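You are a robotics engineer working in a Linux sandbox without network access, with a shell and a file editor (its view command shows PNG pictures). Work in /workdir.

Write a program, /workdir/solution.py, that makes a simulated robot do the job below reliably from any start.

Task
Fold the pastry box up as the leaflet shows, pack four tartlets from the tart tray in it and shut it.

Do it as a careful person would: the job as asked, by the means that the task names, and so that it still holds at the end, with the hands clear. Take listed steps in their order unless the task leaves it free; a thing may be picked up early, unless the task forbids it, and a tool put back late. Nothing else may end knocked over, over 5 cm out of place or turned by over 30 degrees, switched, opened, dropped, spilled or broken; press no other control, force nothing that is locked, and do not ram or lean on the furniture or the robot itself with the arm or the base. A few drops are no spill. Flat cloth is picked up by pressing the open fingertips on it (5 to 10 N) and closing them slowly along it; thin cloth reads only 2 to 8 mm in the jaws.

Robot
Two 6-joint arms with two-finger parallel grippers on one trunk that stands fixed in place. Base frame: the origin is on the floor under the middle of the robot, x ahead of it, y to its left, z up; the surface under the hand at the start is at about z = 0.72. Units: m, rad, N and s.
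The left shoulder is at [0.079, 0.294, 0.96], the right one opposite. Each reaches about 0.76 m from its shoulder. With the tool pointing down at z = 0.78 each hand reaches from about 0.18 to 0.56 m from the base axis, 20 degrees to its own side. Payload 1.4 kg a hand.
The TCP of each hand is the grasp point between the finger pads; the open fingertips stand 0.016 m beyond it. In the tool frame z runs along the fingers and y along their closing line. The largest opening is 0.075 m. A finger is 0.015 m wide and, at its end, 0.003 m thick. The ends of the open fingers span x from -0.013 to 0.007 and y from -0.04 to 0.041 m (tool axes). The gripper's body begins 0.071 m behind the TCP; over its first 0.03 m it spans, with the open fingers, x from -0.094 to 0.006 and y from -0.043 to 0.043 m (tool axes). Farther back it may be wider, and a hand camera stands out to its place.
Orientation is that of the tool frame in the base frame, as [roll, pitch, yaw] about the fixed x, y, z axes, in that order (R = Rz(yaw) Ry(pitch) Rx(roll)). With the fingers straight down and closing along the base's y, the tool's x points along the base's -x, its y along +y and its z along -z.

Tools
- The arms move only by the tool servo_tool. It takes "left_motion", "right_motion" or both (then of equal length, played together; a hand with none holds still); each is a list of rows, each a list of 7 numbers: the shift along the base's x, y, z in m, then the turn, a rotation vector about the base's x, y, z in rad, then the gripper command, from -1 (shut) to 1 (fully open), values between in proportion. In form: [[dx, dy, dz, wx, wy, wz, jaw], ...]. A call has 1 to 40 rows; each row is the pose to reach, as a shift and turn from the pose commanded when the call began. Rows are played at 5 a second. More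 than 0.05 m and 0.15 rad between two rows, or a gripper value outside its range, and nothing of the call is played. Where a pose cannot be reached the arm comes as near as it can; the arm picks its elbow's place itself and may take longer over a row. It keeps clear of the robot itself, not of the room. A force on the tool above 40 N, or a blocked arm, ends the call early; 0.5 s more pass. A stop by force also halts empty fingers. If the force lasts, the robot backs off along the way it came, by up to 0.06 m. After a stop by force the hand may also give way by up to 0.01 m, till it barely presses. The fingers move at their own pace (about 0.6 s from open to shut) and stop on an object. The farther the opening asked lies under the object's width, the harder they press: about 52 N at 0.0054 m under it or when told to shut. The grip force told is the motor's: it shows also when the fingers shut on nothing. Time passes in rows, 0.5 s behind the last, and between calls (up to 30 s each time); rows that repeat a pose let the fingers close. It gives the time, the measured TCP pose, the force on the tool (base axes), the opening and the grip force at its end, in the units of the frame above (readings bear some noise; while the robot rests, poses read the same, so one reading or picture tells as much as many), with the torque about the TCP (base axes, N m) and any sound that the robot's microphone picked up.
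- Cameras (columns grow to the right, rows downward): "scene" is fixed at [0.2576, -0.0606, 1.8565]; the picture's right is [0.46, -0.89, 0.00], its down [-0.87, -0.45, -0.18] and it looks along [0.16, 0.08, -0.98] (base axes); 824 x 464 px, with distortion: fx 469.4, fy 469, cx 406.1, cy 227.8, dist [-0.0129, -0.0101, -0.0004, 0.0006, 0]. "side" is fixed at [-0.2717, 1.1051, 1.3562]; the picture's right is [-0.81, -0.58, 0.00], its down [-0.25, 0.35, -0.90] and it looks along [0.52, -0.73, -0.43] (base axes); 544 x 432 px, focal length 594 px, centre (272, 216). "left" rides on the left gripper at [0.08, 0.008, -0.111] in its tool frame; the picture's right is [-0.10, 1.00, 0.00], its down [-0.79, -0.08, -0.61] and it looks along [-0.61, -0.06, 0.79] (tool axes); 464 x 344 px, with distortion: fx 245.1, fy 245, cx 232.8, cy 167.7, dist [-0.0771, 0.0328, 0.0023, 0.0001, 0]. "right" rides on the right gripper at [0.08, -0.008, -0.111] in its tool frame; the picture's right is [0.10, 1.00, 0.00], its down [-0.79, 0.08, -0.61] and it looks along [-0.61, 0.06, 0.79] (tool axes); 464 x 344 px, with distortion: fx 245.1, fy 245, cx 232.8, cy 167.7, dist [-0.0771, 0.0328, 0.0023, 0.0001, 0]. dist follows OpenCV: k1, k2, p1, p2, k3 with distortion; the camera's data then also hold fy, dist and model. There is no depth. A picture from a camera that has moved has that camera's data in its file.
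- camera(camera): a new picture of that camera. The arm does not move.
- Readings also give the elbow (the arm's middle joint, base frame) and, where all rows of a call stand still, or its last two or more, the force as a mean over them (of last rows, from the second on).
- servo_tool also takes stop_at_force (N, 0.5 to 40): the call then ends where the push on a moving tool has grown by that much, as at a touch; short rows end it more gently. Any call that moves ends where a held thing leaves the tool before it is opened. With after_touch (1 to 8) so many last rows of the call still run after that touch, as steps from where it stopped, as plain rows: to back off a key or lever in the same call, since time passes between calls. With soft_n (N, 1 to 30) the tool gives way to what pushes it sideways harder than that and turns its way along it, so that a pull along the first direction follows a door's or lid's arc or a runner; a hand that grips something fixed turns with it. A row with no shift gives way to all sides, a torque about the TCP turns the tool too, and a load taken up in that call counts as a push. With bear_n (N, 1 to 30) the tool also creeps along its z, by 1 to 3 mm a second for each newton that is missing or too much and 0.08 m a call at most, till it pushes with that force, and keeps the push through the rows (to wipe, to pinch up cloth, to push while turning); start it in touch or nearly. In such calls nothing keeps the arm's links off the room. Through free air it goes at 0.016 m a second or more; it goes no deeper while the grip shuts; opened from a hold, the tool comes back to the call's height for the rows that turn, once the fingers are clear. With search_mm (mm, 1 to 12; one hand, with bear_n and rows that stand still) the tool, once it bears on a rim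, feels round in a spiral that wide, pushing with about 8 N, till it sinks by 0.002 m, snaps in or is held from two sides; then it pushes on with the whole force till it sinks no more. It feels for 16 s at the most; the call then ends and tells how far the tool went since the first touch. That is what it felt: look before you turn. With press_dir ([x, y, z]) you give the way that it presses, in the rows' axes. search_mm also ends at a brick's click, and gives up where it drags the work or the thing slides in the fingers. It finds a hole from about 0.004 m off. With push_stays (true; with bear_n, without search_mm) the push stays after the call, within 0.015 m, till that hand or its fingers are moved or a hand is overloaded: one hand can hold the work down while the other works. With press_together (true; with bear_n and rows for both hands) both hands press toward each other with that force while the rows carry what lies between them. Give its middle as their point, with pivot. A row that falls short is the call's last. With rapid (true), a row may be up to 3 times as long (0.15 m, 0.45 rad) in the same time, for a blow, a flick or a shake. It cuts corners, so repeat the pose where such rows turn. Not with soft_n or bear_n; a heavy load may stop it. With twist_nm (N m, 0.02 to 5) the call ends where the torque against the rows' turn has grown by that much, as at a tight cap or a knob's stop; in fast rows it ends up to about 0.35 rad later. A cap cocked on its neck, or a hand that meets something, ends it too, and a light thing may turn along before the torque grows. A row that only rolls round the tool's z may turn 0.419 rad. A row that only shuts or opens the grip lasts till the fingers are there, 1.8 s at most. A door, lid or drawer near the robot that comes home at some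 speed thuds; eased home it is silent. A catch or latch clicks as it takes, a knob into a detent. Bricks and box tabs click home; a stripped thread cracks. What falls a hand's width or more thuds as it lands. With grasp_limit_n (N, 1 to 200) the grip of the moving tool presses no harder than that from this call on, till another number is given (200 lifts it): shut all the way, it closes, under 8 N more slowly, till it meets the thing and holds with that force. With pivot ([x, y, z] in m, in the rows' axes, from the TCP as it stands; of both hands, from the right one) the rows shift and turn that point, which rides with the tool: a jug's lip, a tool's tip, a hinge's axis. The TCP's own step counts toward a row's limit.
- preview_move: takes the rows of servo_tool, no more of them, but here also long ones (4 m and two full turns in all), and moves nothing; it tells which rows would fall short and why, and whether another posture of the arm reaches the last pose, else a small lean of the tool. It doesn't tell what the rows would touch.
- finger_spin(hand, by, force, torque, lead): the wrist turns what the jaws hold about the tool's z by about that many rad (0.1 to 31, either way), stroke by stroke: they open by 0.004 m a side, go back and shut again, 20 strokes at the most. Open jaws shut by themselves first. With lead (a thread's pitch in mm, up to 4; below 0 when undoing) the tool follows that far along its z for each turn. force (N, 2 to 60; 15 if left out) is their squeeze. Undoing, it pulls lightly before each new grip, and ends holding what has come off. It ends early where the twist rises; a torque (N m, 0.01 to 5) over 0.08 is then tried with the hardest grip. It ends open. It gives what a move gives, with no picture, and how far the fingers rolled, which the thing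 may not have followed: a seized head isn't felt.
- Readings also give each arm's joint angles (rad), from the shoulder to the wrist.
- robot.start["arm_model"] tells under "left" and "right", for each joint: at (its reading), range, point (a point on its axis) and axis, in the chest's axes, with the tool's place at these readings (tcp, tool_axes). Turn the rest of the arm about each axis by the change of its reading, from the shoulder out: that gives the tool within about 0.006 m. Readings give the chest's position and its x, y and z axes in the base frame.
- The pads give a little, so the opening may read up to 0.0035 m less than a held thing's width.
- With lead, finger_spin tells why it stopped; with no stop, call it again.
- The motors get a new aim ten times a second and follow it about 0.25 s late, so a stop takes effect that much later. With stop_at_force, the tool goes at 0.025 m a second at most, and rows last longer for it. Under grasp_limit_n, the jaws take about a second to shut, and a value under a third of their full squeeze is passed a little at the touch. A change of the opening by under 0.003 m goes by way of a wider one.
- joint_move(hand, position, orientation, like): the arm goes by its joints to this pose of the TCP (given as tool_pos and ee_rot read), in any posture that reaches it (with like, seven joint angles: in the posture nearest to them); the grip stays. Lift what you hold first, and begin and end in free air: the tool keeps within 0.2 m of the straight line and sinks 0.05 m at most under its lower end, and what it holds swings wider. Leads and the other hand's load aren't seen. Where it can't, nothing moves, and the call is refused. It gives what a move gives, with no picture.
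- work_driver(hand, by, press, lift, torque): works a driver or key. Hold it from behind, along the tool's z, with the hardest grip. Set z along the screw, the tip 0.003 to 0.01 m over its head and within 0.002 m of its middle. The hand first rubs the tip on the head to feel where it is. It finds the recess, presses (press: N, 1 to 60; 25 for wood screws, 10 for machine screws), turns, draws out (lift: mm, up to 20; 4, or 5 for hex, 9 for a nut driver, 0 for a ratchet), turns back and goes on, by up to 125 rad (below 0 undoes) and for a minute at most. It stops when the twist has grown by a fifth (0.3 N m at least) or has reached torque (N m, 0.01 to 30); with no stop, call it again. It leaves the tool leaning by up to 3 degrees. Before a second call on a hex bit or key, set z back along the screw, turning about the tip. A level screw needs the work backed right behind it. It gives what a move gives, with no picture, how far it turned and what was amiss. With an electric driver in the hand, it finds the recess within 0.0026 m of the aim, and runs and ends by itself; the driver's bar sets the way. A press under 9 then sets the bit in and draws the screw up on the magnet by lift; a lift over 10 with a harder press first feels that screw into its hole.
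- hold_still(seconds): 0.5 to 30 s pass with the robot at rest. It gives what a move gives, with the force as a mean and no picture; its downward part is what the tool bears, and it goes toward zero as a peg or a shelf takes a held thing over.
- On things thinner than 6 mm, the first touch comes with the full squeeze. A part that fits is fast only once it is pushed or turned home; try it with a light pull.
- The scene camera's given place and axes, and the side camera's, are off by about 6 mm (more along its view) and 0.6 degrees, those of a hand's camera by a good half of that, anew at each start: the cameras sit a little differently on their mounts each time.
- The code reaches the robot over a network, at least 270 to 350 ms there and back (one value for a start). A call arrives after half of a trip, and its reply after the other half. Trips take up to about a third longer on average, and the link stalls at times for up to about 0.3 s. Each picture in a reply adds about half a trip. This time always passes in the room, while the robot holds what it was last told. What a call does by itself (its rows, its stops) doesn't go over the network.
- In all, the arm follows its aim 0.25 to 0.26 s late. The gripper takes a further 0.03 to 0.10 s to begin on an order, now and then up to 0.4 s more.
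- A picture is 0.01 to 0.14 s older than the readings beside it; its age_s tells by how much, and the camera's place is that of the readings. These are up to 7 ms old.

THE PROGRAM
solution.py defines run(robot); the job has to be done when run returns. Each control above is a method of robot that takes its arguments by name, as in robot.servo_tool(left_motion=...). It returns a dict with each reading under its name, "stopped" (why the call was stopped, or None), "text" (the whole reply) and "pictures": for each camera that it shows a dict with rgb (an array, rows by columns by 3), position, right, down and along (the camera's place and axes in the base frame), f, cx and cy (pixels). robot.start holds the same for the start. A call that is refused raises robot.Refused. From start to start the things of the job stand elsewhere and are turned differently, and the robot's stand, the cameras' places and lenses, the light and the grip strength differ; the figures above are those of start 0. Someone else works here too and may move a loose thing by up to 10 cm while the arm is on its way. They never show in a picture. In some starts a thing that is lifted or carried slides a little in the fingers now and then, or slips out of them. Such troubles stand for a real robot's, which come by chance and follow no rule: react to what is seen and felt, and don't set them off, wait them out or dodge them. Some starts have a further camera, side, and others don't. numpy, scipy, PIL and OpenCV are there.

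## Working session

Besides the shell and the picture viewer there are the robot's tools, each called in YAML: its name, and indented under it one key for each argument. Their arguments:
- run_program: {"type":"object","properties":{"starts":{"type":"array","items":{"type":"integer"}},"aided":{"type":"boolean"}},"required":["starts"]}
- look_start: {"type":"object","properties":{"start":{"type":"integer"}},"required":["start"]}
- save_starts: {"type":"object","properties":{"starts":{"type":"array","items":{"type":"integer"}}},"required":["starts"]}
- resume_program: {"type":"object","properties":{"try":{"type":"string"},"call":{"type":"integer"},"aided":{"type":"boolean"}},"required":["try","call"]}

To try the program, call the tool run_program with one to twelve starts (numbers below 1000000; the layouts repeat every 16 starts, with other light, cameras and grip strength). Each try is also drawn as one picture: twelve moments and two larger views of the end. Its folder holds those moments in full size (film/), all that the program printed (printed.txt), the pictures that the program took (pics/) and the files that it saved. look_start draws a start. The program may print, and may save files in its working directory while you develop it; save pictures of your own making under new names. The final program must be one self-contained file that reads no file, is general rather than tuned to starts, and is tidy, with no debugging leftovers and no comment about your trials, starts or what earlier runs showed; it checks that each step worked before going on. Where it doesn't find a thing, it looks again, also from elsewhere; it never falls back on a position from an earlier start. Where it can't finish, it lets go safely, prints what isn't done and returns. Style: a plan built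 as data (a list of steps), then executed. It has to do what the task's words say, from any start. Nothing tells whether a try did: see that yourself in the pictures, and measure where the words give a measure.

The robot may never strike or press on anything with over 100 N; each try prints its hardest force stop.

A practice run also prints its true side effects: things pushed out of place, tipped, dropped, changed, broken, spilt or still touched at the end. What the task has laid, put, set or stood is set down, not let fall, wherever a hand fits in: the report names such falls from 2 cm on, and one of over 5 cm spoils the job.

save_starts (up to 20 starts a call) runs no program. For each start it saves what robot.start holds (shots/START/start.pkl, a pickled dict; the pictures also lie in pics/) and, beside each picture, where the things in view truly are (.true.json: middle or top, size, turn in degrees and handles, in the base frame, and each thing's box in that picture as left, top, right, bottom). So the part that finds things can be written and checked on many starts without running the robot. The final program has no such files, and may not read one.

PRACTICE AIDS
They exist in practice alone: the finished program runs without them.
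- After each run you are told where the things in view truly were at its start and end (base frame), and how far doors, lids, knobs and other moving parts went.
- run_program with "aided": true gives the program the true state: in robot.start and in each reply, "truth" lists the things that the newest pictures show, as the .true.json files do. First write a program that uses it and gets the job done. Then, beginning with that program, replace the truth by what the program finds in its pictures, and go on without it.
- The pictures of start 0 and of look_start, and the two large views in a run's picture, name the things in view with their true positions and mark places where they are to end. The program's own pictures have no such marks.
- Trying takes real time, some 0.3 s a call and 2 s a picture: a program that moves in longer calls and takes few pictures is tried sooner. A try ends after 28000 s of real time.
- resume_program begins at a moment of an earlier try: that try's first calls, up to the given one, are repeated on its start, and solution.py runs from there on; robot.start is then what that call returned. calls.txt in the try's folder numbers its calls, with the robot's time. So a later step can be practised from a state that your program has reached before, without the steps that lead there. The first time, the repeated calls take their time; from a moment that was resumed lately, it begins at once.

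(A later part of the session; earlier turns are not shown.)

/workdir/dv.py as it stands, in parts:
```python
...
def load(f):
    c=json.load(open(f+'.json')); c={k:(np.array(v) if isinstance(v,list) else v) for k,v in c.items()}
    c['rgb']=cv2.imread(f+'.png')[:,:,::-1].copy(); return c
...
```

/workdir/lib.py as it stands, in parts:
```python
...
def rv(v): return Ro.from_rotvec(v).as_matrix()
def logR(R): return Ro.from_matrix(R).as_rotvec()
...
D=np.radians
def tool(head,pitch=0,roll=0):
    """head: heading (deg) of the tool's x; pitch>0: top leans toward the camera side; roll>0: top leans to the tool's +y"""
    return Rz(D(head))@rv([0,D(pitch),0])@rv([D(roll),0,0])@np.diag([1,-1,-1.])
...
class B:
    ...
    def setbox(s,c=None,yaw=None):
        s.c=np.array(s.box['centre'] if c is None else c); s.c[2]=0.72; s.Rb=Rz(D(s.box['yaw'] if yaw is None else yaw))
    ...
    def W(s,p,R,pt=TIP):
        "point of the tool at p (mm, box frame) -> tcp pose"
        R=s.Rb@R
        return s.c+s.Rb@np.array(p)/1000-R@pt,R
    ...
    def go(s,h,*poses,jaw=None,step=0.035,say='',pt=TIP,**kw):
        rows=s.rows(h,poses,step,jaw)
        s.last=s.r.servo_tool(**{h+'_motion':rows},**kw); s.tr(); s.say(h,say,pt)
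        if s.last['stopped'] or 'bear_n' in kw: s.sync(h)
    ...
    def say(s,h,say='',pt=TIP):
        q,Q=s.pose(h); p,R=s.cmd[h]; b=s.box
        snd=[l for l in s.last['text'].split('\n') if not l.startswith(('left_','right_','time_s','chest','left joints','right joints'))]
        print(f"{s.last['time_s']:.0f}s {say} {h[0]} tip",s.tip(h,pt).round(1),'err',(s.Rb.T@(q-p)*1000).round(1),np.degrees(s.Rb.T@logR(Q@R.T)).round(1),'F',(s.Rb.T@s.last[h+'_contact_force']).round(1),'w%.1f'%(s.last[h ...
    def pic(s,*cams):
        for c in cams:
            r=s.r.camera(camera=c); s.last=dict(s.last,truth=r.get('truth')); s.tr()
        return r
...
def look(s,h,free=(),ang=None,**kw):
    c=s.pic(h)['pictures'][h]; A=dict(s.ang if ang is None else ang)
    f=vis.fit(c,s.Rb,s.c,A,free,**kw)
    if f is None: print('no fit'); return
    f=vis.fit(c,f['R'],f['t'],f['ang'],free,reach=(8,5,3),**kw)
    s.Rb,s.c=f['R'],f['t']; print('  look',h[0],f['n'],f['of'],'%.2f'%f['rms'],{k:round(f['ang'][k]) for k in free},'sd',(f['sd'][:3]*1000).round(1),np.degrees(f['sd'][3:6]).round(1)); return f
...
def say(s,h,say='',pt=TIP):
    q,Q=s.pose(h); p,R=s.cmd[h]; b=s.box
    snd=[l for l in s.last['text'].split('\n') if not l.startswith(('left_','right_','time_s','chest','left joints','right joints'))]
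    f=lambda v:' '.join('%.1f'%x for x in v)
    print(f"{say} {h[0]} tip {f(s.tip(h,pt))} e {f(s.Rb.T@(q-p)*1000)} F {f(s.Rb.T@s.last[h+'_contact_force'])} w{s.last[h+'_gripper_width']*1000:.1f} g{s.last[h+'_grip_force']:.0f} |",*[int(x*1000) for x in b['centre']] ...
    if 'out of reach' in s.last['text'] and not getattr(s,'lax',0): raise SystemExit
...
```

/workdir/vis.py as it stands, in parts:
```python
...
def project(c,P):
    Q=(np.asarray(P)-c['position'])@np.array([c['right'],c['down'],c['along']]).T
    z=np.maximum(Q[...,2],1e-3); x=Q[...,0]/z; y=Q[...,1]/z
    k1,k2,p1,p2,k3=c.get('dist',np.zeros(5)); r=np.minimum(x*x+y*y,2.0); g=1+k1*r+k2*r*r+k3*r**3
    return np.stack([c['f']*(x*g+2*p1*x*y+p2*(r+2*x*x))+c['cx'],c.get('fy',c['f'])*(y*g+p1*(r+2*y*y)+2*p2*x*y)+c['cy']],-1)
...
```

resume_program:
  try: "024_start9"
  call: 2
  aided: true

```text
start 9: the program ran to its end; ended at 13 s after 23 calls; force stops 0; side effects: none; picture: runs/025_start9/film.png
truly, at the start (base frame, m): pastry box middle [0.423, 0.003, 0.721], turned 8.0 degrees; tartlet middle [0.617, -0.223, 0.733], turned 126.0 degrees; pastry box inside top [0.423, 0.005, 0.723], turned 8.0 degrees; tartlet middle [0.541, -0.232, 0.733], turned 149.0 degrees; tartlet middle [0.689, -0.198, 0.733], turned 103.0 degrees; tartlet middle [0.468, -0.257, 0.733], turned 172.0 degrees; pastry box left front ear middle [0.338, -0.115, 0.721], turned to 0.0 degrees (shut 90.0, open 0.0); pastry box left side middle [0.324, -0.01, 0.721], turned to 0.0 degrees (shut 90.0, open 0.0); pastry box left back ear middle [0.31, 0.094, 0.721], turned to 0.0 degrees (shut 90.0, open 0.0); pastry box inner wall middle [0.443, -0.144, 0.721], turned to 0.0 degrees (shut 90.0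, open 0.0); pastry box wall top middle [0.44, -0.123, 0.721], turned to 0.0 degrees (shut 90.0, open 0.0); pastry box front wall middle [0.437, -0.101, 0.721], turned to -0.0 degrees (shut 90.0, open 0.0); pastry box back wall middle [0.409, 0.108, 0.721], turned to -0.0 degrees (shut 90.0, open 0.0); pastry box left lid wing middle [0.305, 0.197, 0.721], turned to 0.0 degrees (shut 90.0, open 0.0); pastry box lid middle [0.395, 0.207, 0.721], turned to 0.0 degrees (shut 90.0, open 0.0); tart tray middle [0.579, -0.227, 0.724], turned 103.0 degrees
truly, at the end (base frame, m): pastry box middle [0.423, 0.003, 0.721], turned 8.0 degrees; tartlet middle [0.617, -0.223, 0.733], turned 126.0 degrees; pastry box inside top [0.423, 0.005, 0.723], turned 8.0 degrees; tartlet middle [0.541, -0.232, 0.733], turned 149.0 degrees; tartlet middle [0.689, -0.198, 0.733], turned 103.0 degrees; tartlet middle [0.468, -0.257, 0.733], turned 172.0 degrees; pastry box lid flap middle [0.383, 0.302, 0.721], turned to 0.0 degrees (shut 90.0, open 0.0); pastry box lid middle [0.395, 0.207, 0.721], turned to 0.0 degrees (shut 90.0, open 0.0); pastry box left lid wing middle [0.305, 0.197, 0.721], turned to 0.0 degrees (shut 90.0, open 0.0); pastry box right lid wing middle [0.485, 0.222, 0.721], turned to 0.0 degrees (shut 90.0, open 0.0); pastry box inner wall middle [0.443, -0.144, 0.721], turned to 0.0 degrees (shut 90.0, open 0.0); pastry box left front ear middle [0.338, -0.115, 0.721], turned to 0.0 degrees (shut 90.0, open 0.0); pastry box wall top middle [0.44, -0.123, 0.721], turned to 0.0 degrees (shut 90.0, open 0.0); pastry box back wall middle [0.409, 0.108, 0.721], turned to -0.0 degrees (shut 90.0, open 0.0); pastry box left back ear middle [0.31, 0.094, 0.721], turned to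 0.0 degrees (shut 90.0, open 0.0); pastry box front wall middle [0.437, -0.101, 0.721], turned to -0.0 degrees (shut 90.0, open 0.0)
truly, parts that move: pastry box left front ear turns from 90 (shut) to 0 (open) degrees: 0 at the start, 0 to 0 on the way, 0 at the end; pastry box left side turns from 90 (shut) to 0 (open) degrees: 0 at the start, 0 to 0 on the way, 0 at the end; pastry box left back ear turns from 90 (shut) to 0 (open) degrees: 0 at the start, 0 to 0 on the way, 0 at the end; pastry box inner wall turns from 90 (shut) to 0 (open) degrees: 0 at the start, 0 to 0 on the way, 0 at the end; pastry box wall top turns from 90 (shut) to 0 (open) degrees: 0 at the start, 0 to 0 on the way, 0 at the end; pastry box front wall turns from 90 (shut) to 0 (open) degrees: -0 at the start, -0 to -0 on the way, -0 at the end; pastry box back wall turns from 90 (shut) to 0 (open) degrees: -0 at the start, -0 to -0 on the way, -0 at the end; pastry box left lid wing turns from 90 (shut) to 0 (open) degrees: 0 at the start, 0 to 0 on the way, 0 at the end
 r tip -94.7 -241.8 163.7 e -0.0 0.4 -0.3 F 0.4 0.8 0.6 w74.9 g0 | 423 3 721 8 0   
 l tip -24.4 253.1 164.4 e 0.6 0.1 0.4 F 0.3 0.5 1.5 w74.9 g0 | 423 3 721 8 0   
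180 180 0 every row is in reach
90 -90 0 every row is in reach
135 -135 0 every row is in reach
90 180 0 every row is in reach
225 135 0 every row is in reach
1 0 180,180:free 90,-90:free 135,-135:free 90,180:free 225,135:free 60,-60:230 180,-90:160
180 180 15 every row is in reach
90 -90 15 every row is in reach
225 135 15 every row is in reach
180 -90 15 every row is in reach
1 15 180,180:free 90,-90:free 135,-135:120 90,180:70 225,135:free 60,-60:140 180,-90:free
1 30 180,180:free 90,-90:free 135,-135:30 90,180:free 225,135:free 60,-60:free 180,-90:free
```

```bash
cd /workdir && cat > solution.py <<'E'
import sys; sys.path.insert(0,'/workdir')
from lib import *
import re
def run(robot):
    b=B(robot); b.say=lambda *a:None
    def row(h,p,R,j): p0,R0=b.cmd[h]; return [float(x) for x in list(p-p0)+list(logR(R@R0.T))+[j]]
    def lean(a,R): return rv([-D(a),0,0])@R
    for hr,lr,j in ((180,0,1),(180,0,-1),(-90,0,-1),(-135,20,-1),(-90,30,-1)):
      b.go('right',(np.array([0.38,-0.08,0.76]),lean(-lr,tool(hr))),jaw=j)
      for ln in (0,20):
        out=[]
        for hl in (180,135,90,225):
          RL=lean(ln,tool(hl))
          t=robot.preview_move(left_motion=[row('left',np.array([0.38,0.22-0.01*k,0.76]),RL,1) for k in range(30)])['text']
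          m=re.search(r'\(row (\d+): ([^;]*);',t)
          out.append(f'{hl}:'+(f"{300-10*(int(m[1])-1)}{'' if 'other arm' in m[2] else m[2][:9]}" if m else 'free'))
        print('right',hr,lr,j,'left lean',ln,' '.join(out))
E
```

```text
(no output)
```

resume_program:
  try: "024_start9"
  call: 2
  aided: true

```text
start 9: the program ran to its end; ended at 30 s after 45 calls; force stops 0; side effects: none; picture: runs/026_start9/film.png
truly, at the start (base frame, m): pastry box middle [0.423, 0.003, 0.721], turned 8.0 degrees; tartlet middle [0.617, -0.223, 0.733], turned 126.0 degrees; pastry box inside top [0.423, 0.005, 0.723], turned 8.0 degrees; tartlet middle [0.541, -0.232, 0.733], turned 149.0 degrees; tartlet middle [0.689, -0.198, 0.733], turned 103.0 degrees; tartlet middle [0.468, -0.257, 0.733], turned 172.0 degrees; pastry box left front ear middle [0.338, -0.115, 0.721], turned to 0.0 degrees (shut 90.0, open 0.0); pastry box left side middle [0.324, -0.01, 0.721], turned to 0.0 degrees (shut 90.0, open 0.0); pastry box left back ear middle [0.31, 0.094, 0.721], turned to 0.0 degrees (shut 90.0, open 0.0); pastry box inner wall middle [0.443, -0.144, 0.721], turned to 0.0 degrees (shut 90.0, open 0.0); pastry box wall top middle [0.44, -0.123, 0.721], turned to 0.0 degrees (shut 90.0, open 0.0); pastry box front wall middle [0.437, -0.101, 0.721], turned to -0.0 degrees (shut 90.0, open 0.0); pastry box back wall middle [0.409, 0.108, 0.721], turned to -0.0 degrees (shut 90.0, open 0.0); pastry box left lid wing middle [0.305, 0.197, 0.721], turned to 0.0 degrees (shut 90.0, open 0.0); pastry box lid middle [0.395, 0.207, 0.721], turned to 0.0 degrees (shut 90.0, open 0.0); tart tray middle [0.579, -0.227, 0.724], turned 103.0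 degrees
truly, at the end (base frame, m): pastry box middle [0.423, 0.003, 0.721], turned 8.0 degrees; tartlet middle [0.617, -0.223, 0.733], turned 126.0 degrees; pastry box inside top [0.423, 0.005, 0.723], turned 8.0 degrees; tartlet middle [0.541, -0.232, 0.733], turned 149.0 degrees; tartlet middle [0.689, -0.198, 0.733], turned 103.0 degrees; tartlet middle [0.468, -0.257, 0.733], turned 172.0 degrees; pastry box left front ear middle [0.338, -0.115, 0.721], turned to 0.0 degrees (shut 90.0, open 0.0); pastry box front wall middle [0.437, -0.101, 0.721], turned to -0.0 degrees (shut 90.0, open 0.0); pastry box wall top middle [0.44, -0.123, 0.721], turned to 0.0 degrees (shut 90.0, open 0.0); pastry box inner wall middle [0.443, -0.144, 0.721], turned to 0.0 degrees (shut 90.0, open 0.0); pastry box left side middle [0.324, -0.01, 0.721], turned to 0.0 degrees (shut 90.0, open 0.0); pastry box right front ear middle [0.536, -0.088, 0.721], turned to 0.0 degrees (shut 90.0, open 0.0); pastry box right side middle [0.522, 0.017, 0.721], turned to 0.0 degrees (shut 90.0, open 0.0); pastry box lid flap middle [0.383, 0.302, 0.721], turned to 0.0 degrees (shut 90.0, open 0.0); pastry box lid middle [0.395, 0.207, 0.721], turned to 0.0 degrees (shut 90.0, open 0.0); pastry box left back ear middle [0.31, 0.094, 0.721], turned to 0.0 degrees (shut 90.0, open 0.0)
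truly, parts that move: pastry box left front ear turns from 90 (shut) to 0 (open) degrees: 0 at the start, 0 to 0 on the way, 0 at the end; pastry box left side turns from 90 (shut) to 0 (open) degrees: 0 at the start, 0 to 0 on the way, 0 at the end; pastry box left back ear turns from 90 (shut) to 0 (open) degrees: 0 at the start, 0 to 0 on the way, 0 at the end; pastry box inner wall turns from 90 (shut) to 0 (open) degrees: 0 at the start, 0 to 0 on the way, 0 at the end; pastry box wall top turns from 90 (shut) to 0 (open) degrees: 0 at the start, 0 to 0 on the way, 0 at the end; pastry box front wall turns from 90 (shut) to 0 (open) degrees: -0 at the start, -0 to -0 on the way, -0 at the end; pastry box back wall turns from 90 (shut) to 0 (open) degrees: -0 at the start, -0 to -0 on the way, -0 at the end; pastry box left lid wing turns from 90 (shut) to 0 (open) degrees: 0 at the start, 0 to 0 on the way, 0 at the end
right 180 0 1 left lean 0 180:140 135:160 90:150 225:100
right 180 0 1 left lean 20 180:80 135:100 90:90 225:40
right 180 0 -1 left lean 0 180:140 135:160 90:150 225:100
right 180 0 -1 left lean 20 180:80 135:100 90:90 225:40
right -90 0 -1 left lean 0 180:160 135:200 90:230 225:140
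right -90 0 -1 left lean 20 180:100 135:140 90:170 225:80
right -135 20 -1 left lean 0 180:110 135:140 90:130 225:70
right -135 20 -1 left lean 20 180:50 135:80 90:70 225:10
right -90 30 -1 left lean 0 180:80 135:120 90:130 225:60
right -90 30 -1 left lean 20 180:20 135:60 90:70 225:free
```

```bash
cd /workdir && cat > solution.py <<'E'
import sys; sys.path.insert(0,'/workdir')
from lib import *
def run(robot):
    b=B(robot); W=b.W; h='left'; y=40
    b.pic(h); b.setbox()
    def lean(a,R): return rv([-D(a),0,0])@R
    RR=lean(-25,tool(-165))
    b.go(h,W([-130,y+20,60],lean(15,tool(120,0,-15))),jaw=-1)
    b.go('right',W([-10,-60,50],RR),jaw=-1)
    b.go('right',W([-10,-60,-30],RR),step=0.01)
    T=lambda r:lean(15,tool(100,0,r))
    b.go(h,W([-135,y,30],T(-25)))
    b.look(h,free=('LS',))
    b.go(h,W([-135,y,-6],T(-25)),W([-114,y,-6],T(-25)),step=0.01)
    for x,z,r in ((-105,12,-25),(-90,22,-20),(-70,22,-10),(-55,18,0),(-45,10,5),(-45,-5,5),(-45,-20,5)):
        b.go(h,W([x,y,z],T(r)),step=0.006,say='push')
    b.pic('side')
    b.go(h,W([-60,y,20],T(5)),W([-100,y,60],T(0)),step=0.01,say='UP')
    b.pic('side',h); b.say(h)
E
```

```text
(no output)
```

resume_program:
  try: "020_start9"
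  call: 35
  aided: true

```text
start 9: the program ran to its end; ended at 60 s after 5 calls; force stops 0; side effects: tart box is still touched; picture: runs/027_start9/film.png
truly, at the start (base frame, m): pastry box middle [0.423, 0.003, 0.721], turned 8.0 degrees; tartlet middle [0.617, -0.223, 0.733], turned 126.0 degrees; pastry box inside top [0.423, 0.005, 0.723], turned 8.0 degrees; tartlet middle [0.541, -0.232, 0.733], turned 149.0 degrees; tartlet middle [0.689, -0.198, 0.733], turned 103.0 degrees; tartlet middle [0.468, -0.257, 0.733], turned 172.0 degrees; pastry box left front ear middle [0.338, -0.115, 0.721], turned to 0.0 degrees (shut 90.0, open 0.0); pastry box left side middle [0.324, -0.01, 0.721], turned to 0.0 degrees (shut 90.0, open 0.0); pastry box left back ear middle [0.31, 0.094, 0.721], turned to 0.0 degrees (shut 90.0, open 0.0); pastry box inner wall middle [0.443, -0.144, 0.721], turned to 0.0 degrees (shut 90.0, open 0.0); pastry box wall top middle [0.44, -0.123, 0.721], turned to 0.0 degrees (shut 90.0, open 0.0); pastry box front wall middle [0.437, -0.101, 0.721], turned to -0.0 degrees (shut 90.0, open 0.0); pastry box back wall middle [0.409, 0.108, 0.721], turned to -0.0 degrees (shut 90.0, open 0.0); pastry box left lid wing middle [0.305, 0.197, 0.721], turned to 0.0 degrees (shut 90.0, open 0.0); pastry box lid middle [0.395, 0.207, 0.721], turned to 0.0 degrees (shut 90.0, open 0.0); tart tray middle [0.579, -0.227, 0.724], turned 103.0 degrees
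truly, at the end (base frame, m): pastry box middle [0.39, 0.017, 0.721], turned 9.0 degrees; tartlet middle [0.617, -0.223, 0.733], turned 126.0 degrees; pastry box inside top [0.39, 0.019, 0.723], turned 9.0 degrees; tartlet middle [0.541, -0.232, 0.733], turned 149.0 degrees; tartlet middle [0.689, -0.198, 0.733], turned 103.0 degrees; tartlet middle [0.468, -0.257, 0.733], turned 172.0 degrees; pastry box front wall middle [0.407, -0.087, 0.722], turned to 0.0 degrees (shut 90.0, open 0.0); pastry box wall top middle [0.411, -0.108, 0.722], turned to 0.0 degrees (shut 90.0, open 0.0); pastry box left back ear middle [0.275, 0.104, 0.727], turned to 0.1 degrees (shut 90.0, open 0.0); pastry box inner wall middle [0.414, -0.129, 0.722], turned to -0.0 degrees (shut 90.0, open 0.0); pastry box left side middle [0.292, 0.001, 0.727], turned to 17.7 degrees (shut 90.0, open 0.0); pastry box left front ear middle [0.31, -0.103, 0.727], turned to -0.0 degrees (shut 90.0, open 0.0); pastry box right front ear middle [0.506, -0.071, 0.722], turned to -0.0 degrees (shut 90.0, open 0.0); pastry box right side middle [0.489, 0.034, 0.722], turned to 0.3 degrees (shut 90.0, open 0.0); pastry box back wall middle [0.373, 0.121, 0.721], turned to 0.0 degrees (shut 90.0, open 0.0); pastry box left lid wing middle [0.266, 0.208, 0.721], turned to -0.0 degrees (shut 90.0, open 0.0)
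truly, parts that move: pastry box left front ear turns from 90 (shut) to 0 (open) degrees: 0 at the start, 0 to 0 on the way, -0 at the end; pastry box left side turns from 90 (shut) to 0 (open) degrees: 0 at the start, 0 to 17.7 on the way, 17.7 at the end; pastry box left back ear turns from 90 (shut) to 0 (open) degrees: 0 at the start, 0 to 0.1 on the way, 0.1 at the end; pastry box inner wall turns from 90 (shut) to 0 (open) degrees: 0 at the start, 0 to 0 on the way, -0 at the end; pastry box wall top turns from 90 (shut) to 0 (open) degrees: 0 at the start, 0 to 0 on the way, 0 at the end; pastry box front wall turns from 90 (shut) to 0 (open) degrees: -0 at the start, -0 to -0 on the way, 0 at the end; pastry box back wall turns from 90 (shut) to 0 (open) degrees: -0 at the start, -0 to -0 on the way, 0 at the end; pastry box left lid wing turns from 90 (shut) to 0 (open) degrees: 0 at the start, 0 to 0 on the way, -0 at the end
 l tip -129.3 59.0 60.7 e 0.7 -1.0 0.7 F 2.2 -2.1 -1.2 w39.1 g0 | 390 17 722 9 0 LS18  
 r tip -9.8 -63.3 52.1 e 0.2 -3.2 2.1 F -2.7 -1.3 0.8 w0.0 g43 | 390 17 722 9 0 LS18  
 r tip -9.1 -62.2 4.6 e 1.1 -2.6 34.5 F -4.4 -5.9 17.2 w0.0 g43 | 390 17 721 9 0 LS18  
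 l tip -131.3 48.4 49.1 e 4.6 7.9 19.8 F -0.1 0.6 1.0 w0.0 g0 | 390 17 721 9 0 LS18  left hand out of reach, approached as far as the arm can: row 2 (row 2: the arm would meet the robot's body; short by 0.007 m and 0.07 rad)
```

```bash
cd /workdir && python3 - <<'E'
s=open('solution.py').read()
s=s.replace("    b.go('right',W([-10,-60,-30],RR),step=0.01)\n","    b.go('right',W([-10,-60,-10],RR),W([35,-60,-10],RR),W([25,-60,-30],RR),step=0.006); b.setbox()\n")
s=s.replace("W([-135,y,-6],T(-25)),W([-114,y,-6],T(-25))","W([-130,y,-3],T(-25)),W([-112,y,-3],T(-25))").replace("W([-135,y,30]","W([-130,y,30]")
open('solution.py','w').write(s)
E
```

```text
(no output)
```

resume_program:
  try: "020_start9"
  call: 35
  aided: true

```text
start 9: the program ran to its end; ended at 82 s after 18 calls; force stops 0; side effects: tart box is still touched; picture: runs/028_start9/film.png
truly, at the start (base frame, m): pastry box middle [0.423, 0.003, 0.721], turned 8.0 degrees; tartlet middle [0.617, -0.223, 0.733], turned 126.0 degrees; pastry box inside top [0.423, 0.005, 0.723], turned 8.0 degrees; tartlet middle [0.541, -0.232, 0.733], turned 149.0 degrees; tartlet middle [0.689, -0.198, 0.733], turned 103.0 degrees; tartlet middle [0.468, -0.257, 0.733], turned 172.0 degrees; pastry box left front ear middle [0.338, -0.115, 0.721], turned to 0.0 degrees (shut 90.0, open 0.0); pastry box left side middle [0.324, -0.01, 0.721], turned to 0.0 degrees (shut 90.0, open 0.0); pastry box left back ear middle [0.31, 0.094, 0.721], turned to 0.0 degrees (shut 90.0, open 0.0); pastry box inner wall middle [0.443, -0.144, 0.721], turned to 0.0 degrees (shut 90.0, open 0.0); pastry box wall top middle [0.44, -0.123, 0.721], turned to 0.0 degrees (shut 90.0, open 0.0);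 pastry box front wall middle [0.437, -0.101, 0.721], turned to -0.0 degrees (shut 90.0, open 0.0); pastry box back wall middle [0.409, 0.108, 0.721], turned to -0.0 degrees (shut 90.0, open 0.0); pastry box left lid wing middle [0.305, 0.197, 0.721], turned to 0.0 degrees (shut 90.0, open 0.0); pastry box lid middle [0.395, 0.207, 0.721], turned to 0.0 degrees (shut 90.0, open 0.0); tart tray middle [0.579, -0.227, 0.724], turned 103.0 degrees
truly, at the end (base frame, m): pastry box middle [0.414, 0.033, 0.721], turned 9.0 degrees; tartlet middle [0.617, -0.223, 0.733], turned 126.0 degrees; pastry box inside top [0.414, 0.034, 0.723], turned 9.0 degrees; tartlet middle [0.541, -0.232, 0.733], turned 149.0 degrees; tartlet middle [0.689, -0.198, 0.733], turned 103.0 degrees; tartlet middle [0.468, -0.257, 0.733], turned 172.0 degrees; pastry box front wall middle [0.43, -0.072, 0.722], turned to 0.1 degrees (shut 90.0, open 0.0); pastry box wall top middle [0.434, -0.093, 0.722], turned to 0.0 degrees (shut 90.0, open 0.0); pastry box inner wall middle [0.437, -0.114, 0.722], turned to -0.0 degrees (shut 90.0, open 0.0); pastry box left side middle [0.316, 0.017, 0.728], turned to 19.1 degrees (shut 90.0, open 0.0); pastry box left front ear middle [0.333, -0.087, 0.728], turned to -0.0 degrees (shut 90.0, open 0.0); pastry box left back ear middle [0.3, 0.12, 0.728], turned to 0.1 degrees (shut 90.0, open 0.0); pastry box right front ear middle [0.529, -0.057, 0.722], turned to 0.0 degrees (shut 90.0, open 0.0); pastry box right side middle [0.513, 0.048, 0.722], turned to 0.3 degrees (shut 90.0, open 0.0); pastry box back wall middle [0.398, 0.137, 0.722], turned to 0.0 degrees (shut 90.0, open 0.0); pastry box left lid wing middle [0.292, 0.224, 0.722], turned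 to 0.0 degrees (shut 90.0, open 0.0)
truly, parts that move: pastry box left front ear turns from 90 (shut) to 0 (open) degrees: 0 at the start, 0 to 0 on the way, -0 at the end; pastry box left side turns from 90 (shut) to 0 (open) degrees: 0 at the start, 0 to 25 on the way, 19.1 at the end; pastry box left back ear turns from 90 (shut) to 0 (open) degrees: 0 at the start, 0 to 0.1 on the way, 0.1 at the end; pastry box inner wall turns from 90 (shut) to 0 (open) degrees: 0 at the start, 0 to 0 on the way, -0 at the end; pastry box wall top turns from 90 (shut) to 0 (open) degrees: 0 at the start, 0 to 0 on the way, 0 at the end; pastry box front wall turns from 90 (shut) to 0 (open) degrees: -0 at the start, -0 to 0.1 on the way, 0.1 at the end; pastry box back wall turns from 90 (shut) to 0 (open) degrees: -0 at the start, -0.1 to 0.1 on the way, 0 at the end; pastry box left lid wing turns from 90 (shut) to 0 (open) degrees: 0 at the start, 0 to 0 on the way, 0 at the end
 l tip -128.5 58.8 61.6 e 1.2 -1.2 1.5 F 2.4 -1.8 -1.5 w27.1 g0 | 390 17 722 9 0 LS18  
 r tip -8.8 -63.2 52.2 e 1.2 -3.2 2.2 F 1.1 -0.5 0.3 w0.0 g43 | 390 17 722 9 0 LS18  
 r tip 15.6 -55.2 4.3 e -8.4 4.3 34.2 F 1.9 -2.7 15.3 w0.0 g43 | 407 28 721 12 0 LS18  
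 l tip -129.9 38.1 33.8 e -0.0 -1.7 3.7 F -0.7 0.4 0.6 w0.0 g0 | 407 29 721 12 0 LS18  
  look l 67 77 0.28 {'LS': 16} sd [11.4 14.6  4. ] [1.  0.7 2.4]
 l tip -120.2 41.1 -2.4 e -8.0 1.2 0.7 F -4.3 1.0 2.0 w0.0 g0 | 407 29 721 12 0 LS13  
push l tip -114.5 43.9 5.7 e -9.1 3.8 -6.0 F -1.9 -0.3 -4.4 w0.0 g0 | 410 30 722 11 0 LS25  
push l tip -90.9 40.1 21.4 e -1.0 0.1 -0.6 F 0.6 -2.9 -2.6 w0.0 g0 | 414 32 721 9 0 LS19  
push l tip -69.3 38.6 25.4 e 0.5 -1.3 3.3 F -2.5 2.5 1.5 w0.0 g0 | 414 32 721 9 0 LS19  
push l tip -54.1 38.4 21.6 e 0.7 -1.5 3.5 F -3.6 2.1 1.4 w0.0 g0 | 414 32 721 9 0 LS19  
push l tip -44.2 38.9 13.2 e 0.5 -1.1 3.2 F -0.8 0.4 0.6 w0.0 g0 | 414 32 721 9 0 LS19  
push l tip -43.7 38.2 -0.8 e 1.1 -1.8 4.2 F 1.3 -2.1 -1.6 w0.0 g0 | 414 32 721 9 0 LS19  
push l tip -44.0 37.5 -3.8 e 0.7 -2.4 16.2 F 0.4 -0.3 6.1 w0.0 g0 | 414 32 721 9 0 LS19  
UP l tip -98.0 37.9 60.7 e 1.9 -2.0 0.7 F 1.8 -1.1 -0.5 w0.0 g0 | 414 32 721 9 0 LS19  
 l tip -98.0 37.9 60.7 e 1.9 -2.0 0.7 F 1.8 -1.1 -0.5 w0.0 g0 | 414 33 721 9 0 LS19
```

```bash
cd /workdir && cat > t_tip.py <<'E'
import pickle,cv2,numpy as np
from lib import *
import vis
def tip_pixel(rgb,uv,r=16,k=4):
    u,v=np.round(uv).astype(int); g=rgb[v-r:v+r,u-r:u+r].astype(np.float32).mean(2)
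    g=cv2.resize(cv2.GaussianBlur(g,(0,0),0.5),None,fx=k,fy=k,interpolation=cv2.INTER_CUBIC)
    lo,hi=np.percentile(g[-6*k:],10),np.percentile(g[:r*k],40)
    if hi<1.6*lo or np.percentile(g[:4*k],3)<(lo+hi)/2: return None
    n,lab=cv2.connectedComponents((g<(lo+hi)/2).astype(np.uint8))
    y,x=np.nonzero(lab==np.bincount(lab[-1],minlength=2)[1:].argmax()+1)
    top=y<y.min()+2.5*k
    return (np.array([x[top].mean(),y[top].mean()])+.5)/k-.5+[u-r,v-r]
if __name__=='__main__':
  out={}
  for s in range(16):
    d=pickle.load(open(f'shots/{s}/start.pkl','rb'))
    for h in('left','right'):
        c=d['pictures'][h]; p=np.array(d[h+'_tool_pos']); R=Ro.from_euler('xyz',d[h+'_ee_rot']).as_matrix(); w=d[h+'_gripper_width']
        line=[]
        for sd in(-1,1):
            P=np.array([-0.008,sd*(w/2+0.0015),0.016]); uv=vis.project(c,p+R@P); t=tip_pixel(c['rgb'],uv)
            if t is None: continue
            for i in range(3):
                J=np.stack([(vis.project(c,p+R@(P+1e-4*e))-vis.project(c,p+R@P))/1e-4 for e in np.eye(3)[:2]],1)
                P[:2]+=np.linalg.solve(J,t-vis.project(c,p+R@P))
            line.append([P[0]*1e3,(P[1]-sd*w/2)*1e3])
        if len(line)==2:
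            a,b=np.array(line); out[s,h]=[(a[0]+b[0])/2,(a[1]+b[1])/2,(b[1]-a[1])/2,a[0]-b[0]]
            print(s,h[0],(R.T@(c['position']-p)*1000).round(0),c['rgb'].shape[:2],round(c['f']),np.round(out[s,h],1))
  A=np.array(list(out.values())); print(A.mean(0),A.std(0),np.median(A,0))
E
python3 t_tip.py
```

```text
nan nan nan/workdir/t_tip.py:30: RuntimeWarning: Mean of empty slice.
  A=np.array(list(out.values())); print(A.mean(0),A.std(0),np.median(A,0))
numpy/_core/_methods.py:144: RuntimeWarning: invalid value encountered in scalar divide
  ret = ret.dtype.type(ret / rcount)
numpy/_core/_methods.py:222: RuntimeWarning: Degrees of freedom <= 0 for slice
  ret = _var(a, axis=axis, dtype=dtype, out=out, ddof=ddof,
numpy/_core/_methods.py:180: RuntimeWarning: invalid value encountered in divide
  arrmean = um.true_divide(arrmean, div, out=arrmean,
numpy/_core/_methods.py:214: RuntimeWarning: invalid value encountered in scalar divide
  ret = ret.dtype.type(ret / rcount)
numpy/_core/fromnumeric.py:3860: RuntimeWarning: Mean of empty slice.
  return _methods._mean(a, axis=axis, dtype=dtype,
```

```bash
cd /workdir && python3 - <<'E'
import pickle,cv2,numpy as np
from lib import *
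T=[]
for s in range(8):
    d=pickle.load(open(f'shots/{s}/start.pkl','rb'))
    for h in('left','right'):
        c=d['pictures'][h]; p=np.array(d[h+'_tool_pos']); R=Ro.from_euler('xyz',d[h+'_ee_rot']).as_matrix(); w=d[h+'_gripper_width']
        for sd in(-1,1):
            P=np.array([-0.008,sd*(w/2+0.0015),0.016]); u,v=vis.project(c,p+R@P).round().astype(int)
            t=cv2.resize(c['rgb'][v-22:v+22,u-22:u+22,::-1],None,fx=3,fy=3,interpolation=cv2.INTER_CUBIC); t=np.clip(t*1.6,0,255).astype(np.uint8); cv2.circle(t,(67,67),2,(0,0,255),-1); T.append(t)
        if h=='left': print(s,(R.T@(c['position']-p)*1000).round(0),(R.T@c['along']).round(2),c['rgb'].shape[:2],round(c['f']))
cv2.imwrite('v/a.png',np.vstack([np.hstack(T[i:i+8]) for i in range(0,32,8)]))
E
```

```text
0 [  81.    7. -111.] [-0.61 -0.06  0.79] (344, 464) 245
1 [  81.    7. -111.] [-0.61 -0.06  0.79] (344, 464) 245
2 [  81.    9. -111.] [-0.61 -0.06  0.79] (344, 464) 245
3 [  80.    9. -111.] [-0.61 -0.06  0.79] (344, 464) 245
4 [  80.    8. -111.] [-0.61 -0.06  0.79] (344, 464) 245
5 [  81.    9. -111.] [-0.61 -0.06  0.79] (344, 464) 245
6 [  80.    9. -111.] [-0.61 -0.06  0.79] (344, 464) 245
7 [  82.    7. -111.] [-0.61 -0.06  0.79] (344, 464) 245
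```

View /workdir/v/a.png

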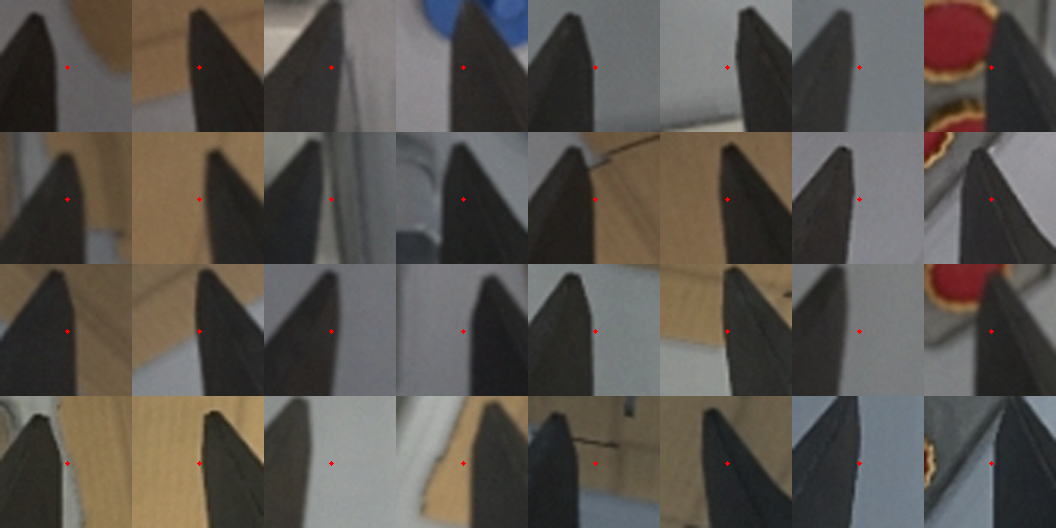

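```bash
cd /workdir && sed -i 's/P=np.array(\[-0.008,sd/P=np.array([0.006,sd/' t_tip.py && python3 t_tip.py
```

```text
0 l [  81.    7. -111.] (344, 464) 245 [ 5.  -2.4  2.8 -0.3]
0 r [  80.   -8. -111.] (344, 464) 245 [10.7  1.8  2.1 -6.9]
1 l [  81.    7. -111.] (344, 464) 245 [ 5.1  0.6  4.2 -0.3]
1 r [  80.   -8. -111.] (344, 464) 245 [ 5.2 -5.4 -1.1 -1.2]
2 l [  81.    9. -111.] (344, 464) 245 [ 2.6  2.3  1.9 -0.4]
3 l [  80.    9. -111.] (344, 464) 245 [ 4.4 -0.8  2.5 -0.1]
4 l [  80.    8. -111.] (344, 464) 245 [6.2 0.7 1.5 0.5]
4 r [  81.   -8. -111.] (344, 464) 245 [ 5.1  1.2  2.7 -0.1]
5 l [  81.    9. -111.] (344, 464) 245 [ 6.3 -0.5  2.4 -0.2]
5 r [  81.   -9. -110.] (344, 464) 245 [ 8.3 -4.   1.7 -4.5]
6 l [  80.    9. -111.] (344, 464) 245 [ 3.5 -0.3  4.3  0.4]
6 r [  81.   -8. -110.] (344, 464) 245 [ 6.7 -1.7  5.5 -0.1]
7 l [  82.    7. -111.] (344, 464) 245 [ 4.5 -4.3  2.2 -0.5]
8 l [  81.    8. -111.] (344, 464) 245 [5.5 3.  2.2 0.3]
9 r [  81.   -8. -111.] (344, 464) 245 [ 3.5 -2.8  1.1 -0.2]
10 l [  81.    7. -111.] (344, 464) 245 [5.9 0.4 2.5 0.5]
11 l [  81.    9. -111.] (344, 464) 245 [4.4 2.1 1.9 0.5]
12 l [  80.    9. -111.] (344, 464) 245 [ 2.3 -0.6  2.6  0.8]
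13 l [  80.    7. -111.] (344, 464) 245 [ 2.  -0.6  3.   0.2]
13 r [  80.   -7. -111.] (344, 464) 245 [ 3.7  1.2  1.6 -0. ]
14 l [  81.    9. -111.] (344, 464) 245 [2.1 3.9 2.2 0.6]
15 l [  81.    9. -111.] (344, 464) 245 [6.5 3.6 3.3 0.1]
15 r [  81.   -8. -110.] (344, 464) 245 [ 8.2  0.2  3.4 -0. ]
[ 5.1077 -0.1028  2.4575 -0.4691] [2.085  2.4232 1.2393 1.6938] [ 5.1026  0.2429  2.443  -0.0662]
```

```bash
cd /workdir; ls; wc -l *.py; cat lib.py
```

```text
__pycache__
dv.py
lib.py
mont.py
pics
runs
shots
show.py
solution.py
start0
t2.py
t_cal.py
t_tip.py
v
vis.py
   13 dv.py
   97 lib.py
   14 mont.py
   18 show.py
   19 solution.py
   10 t2.py
   42 t_cal.py
   30 t_tip.py
  124 vis.py
  367 total
import numpy as np, time, sys
from scipy.spatial.transform import Rotation as Ro
np.set_printoptions(precision=4,suppress=True,linewidth=200)
def rv(v): return Ro.from_rotvec(v).as_matrix()
def logR(R): return Ro.from_matrix(R).as_rotvec()
def Rz(a): return rv([0,0,a])
D=np.radians
def tool(head,pitch=0,roll=0):
    """head: heading (deg) of the tool's x; pitch>0: top leans toward the camera side; roll>0: top leans to the tool's +y"""
    return Rz(D(head))@rv([0,D(pitch),0])@rv([D(roll),0,0])@np.diag([1,-1,-1.])
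TIP=np.array([-0.003,0,0.016])
SH={'left side':'LS','right side':'RS','left front ear':'LFE','right front ear':'RFE','left back ear':'LBE','right back ear':'RBE','front wall':'FW','wall top':'WT','inner wall':'IW','back wall':'BW','lid':'LID','left lid wing':'LW','right lid wing':'RW','lid flap':'TUCK'}
class B:
    def __init__(s,r):
        s.r=r; s.last=r.start; s.ang={}; s.box=None
        s.cmd={h:s.pose(h) for h in('left','right')}
        s.jaw={h:(-1 if s.last[h+'_gripper_width']<0.003 else min(1,s.last[h+'_gripper_width']/0.0375-1)) for h in('left','right')}
        s.tr()
        if s.box: s.setbox()
    def tr(s):
        s.now={}
        for t in s.last.get('truth',[]) or []:
            if t['name']=='pastry box': s.box=t
            elif 'now' in t and 'pastry' in t['name']: k=t['name'][11:]; s.now[SH.get(k,k)]=t['now']
        s.ang.update(s.now)
    def setbox(s,c=None,yaw=None):
        s.c=np.array(s.box['centre'] if c is None else c); s.c[2]=0.72; s.Rb=Rz(D(s.box['yaw'] if yaw is None else yaw))
    def pose(s,h): return np.array(s.last[h+'_tool_pos']),Ro.from_euler('xyz',s.last[h+'_ee_rot']).as_matrix()
    def W(s,p,R,pt=TIP):
        "point of the tool at p (mm, box frame) -> tcp pose"
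        R=s.Rb@R
        return s.c+s.Rb@np.array(p)/1000-R@pt,R
    def tip(s,h,pt=TIP):
        p,R=s.pose(h); return s.Rb.T@(p+R@pt-s.c)*1000
    def sync(s,h): s.cmd[h]=s.pose(h)
    def rows(s,h,poses,step,jaw):
        p0,R0=s.cmd[h]; pa,Ra,ja=p0,R0,s.jaw[h]; rows=[]
        for P in poses:
            p,R=P[:2]
            if not ok(h,p,R): print('!! reach',h,ik(h,p,R))
            j=P[2] if len(P)>2 else (ja if jaw is None else jaw)
            if len(P)<3: ja=j
            w=logR(R@Ra.T); n=int(max(np.linalg.norm(p-pa)/step,np.linalg.norm(w)/0.13))+1
            for k in range(1,n+1):
                rows.append([float(x) for x in list(pa+(p-pa)*k/n-p0)+list(logR(rv(w*k/n)@Ra@R0.T))+[ja+(j-ja)*k/n]])
            pa,Ra,ja=p,R,j
        s.cmd[h]=(pa,Ra); s.jaw[h]=ja
        return rows
    def go(s,h,*poses,jaw=None,step=0.035,say='',pt=TIP,**kw):
        rows=s.rows(h,poses,step,jaw)
        s.last=s.r.servo_tool(**{h+'_motion':rows},**kw); s.tr(); s.say(h,say,pt)
        if s.last['stopped'] or 'bear_n' in kw: s.sync(h)
    def both(s,L,R,step=0.035,say='',jaw=None,**kw):
        a=s.rows('left',L,step,jaw); b=s.rows('right',R,step,jaw); n=max(len(a),len(b))
        a+=[a[-1]]*(n-len(a)); b+=[b[-1]]*(n-len(b))
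        s.last=s.r.servo_tool(left_motion=a,right_motion=b,**kw); s.tr(); s.say('left',say); s.say('right',say)
    def say(s,h,say='',pt=TIP):
        q,Q=s.pose(h); p,R=s.cmd[h]; b=s.box
        snd=[l for l in s.last['text'].split('\n') if not l.startswith(('left_','right_','time_s','chest','left joints','right joints'))]
        print(f"{s.last['time_s']:.0f}s {say} {h[0]} tip",s.tip(h,pt).round(1),'err',(s.Rb.T@(q-p)*1000).round(1),np.degrees(s.Rb.T@logR(Q@R.T)).round(1),'F',(s.Rb.T@s.last[h+'_contact_force']).round(1),'w%.1f'%(s.last[h+'_gripper_width']*1000),'| box',(s.Rb.T@(b['centre']-s.c)*1000).round(0),b['yaw'],b['tilt'],' '.join(f'{k}{v:.0f}' for k,v in s.now.items() if abs(v)>0.9),s.last['stopped'] or '',' '.join(snd)[:200])
    def pic(s,*cams):
        for c in cams:
            r=s.r.camera(camera=c); s.last=dict(s.last,truth=r.get('truth')); s.tr()
        return r
SIDE={'left':1,'right':-1}
LO=np.array([-2.583,-1.536,0.035,-1.536,0.035,-2.059]); HI=np.array([3.019,2.059,3.054,1.536,3.107,2.059])
def ik(h,p,R):
    "returns joints (own sign convention: azimuth, q2,q4,q5,q6,q7), stretch (m)"
    w=p-R@[0.044,0,0.1663]-[0.06,0.3*SIDE[h],0.96]
    az=np.arctan2(w[1],w[0]); Q=Rz(-az)@R; z=Q[:,2]
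    out=np.arctan2(z[0],-z[2]); side=np.arcsin(z[1])
    r=np.hypot(w[0],w[1])-0.02-0.074*np.sin(out); v=w[2]+0.074*np.cos(out)
    d=np.hypot(r,v); a,b=0.264,0.2522
    bend=np.arccos(np.clip((d*d-a*a-b*b)/(2*a*b),-1,1))
    q2=np.arctan2(r,v)-np.arctan2(b*np.sin(bend),a+b*np.cos(bend)); q4=bend+0.2402
    q5=np.pi-q2-q4-out
    M=(rv([0,-out,0])@rv([side,0,0])@np.diag([-1,1,-1.])).T@Q
    return np.array([az,q2,q4,q5,np.pi/2+side,np.arctan2(M[1,0],M[0,0])]),d
def ok(h,p,R):
    q,d=ik(h,p,R); return d<0.508 and (q>LO+0.03).all() and (q<HI-0.03).all()
import vis
def jw(mm): return mm/37.5-1
def fing(side,w,x=-0.003): return np.array([x,side*w/2000,0.016])
def look(s,h,free=(),ang=None,**kw):
    c=s.pic(h)['pictures'][h]; A=dict(s.ang if ang is None else ang)
    f=vis.fit(c,s.Rb,s.c,A,free,**kw)
    if f is None: print('no fit'); return
    f=vis.fit(c,f['R'],f['t'],f['ang'],free,reach=(8,5,3),**kw)
    s.Rb,s.c=f['R'],f['t']; print('  look',h[0],f['n'],f['of'],'%.2f'%f['rms'],{k:round(f['ang'][k]) for k in free},'sd',(f['sd'][:3]*1000).round(1),np.degrees(f['sd'][3:6]).round(1)); return f
B.look=look
def say(s,h,say='',pt=TIP):
    q,Q=s.pose(h); p,R=s.cmd[h]; b=s.box
    snd=[l for l in s.last['text'].split('\n') if not l.startswith(('left_','right_','time_s','chest','left joints','right joints'))]
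    f=lambda v:' '.join('%.1f'%x for x in v)
    print(f"{say} {h[0]} tip {f(s.tip(h,pt))} e {f(s.Rb.T@(q-p)*1000)} F {f(s.Rb.T@s.last[h+'_contact_force'])} w{s.last[h+'_gripper_width']*1000:.1f} g{s.last[h+'_grip_force']:.0f} |",*[int(x*1000) for x in b['centre']],int(b['yaw']),int(b['tilt']),' '.join(f'{k}{v:.0f}' for k,v in s.now.items() if abs(v)>0.9),s.last['stopped'] or '',' '.join(snd)[:200])
    if 'out of reach' in s.last['text'] and not getattr(s,'lax',0): raise SystemExit
B.say=say
```

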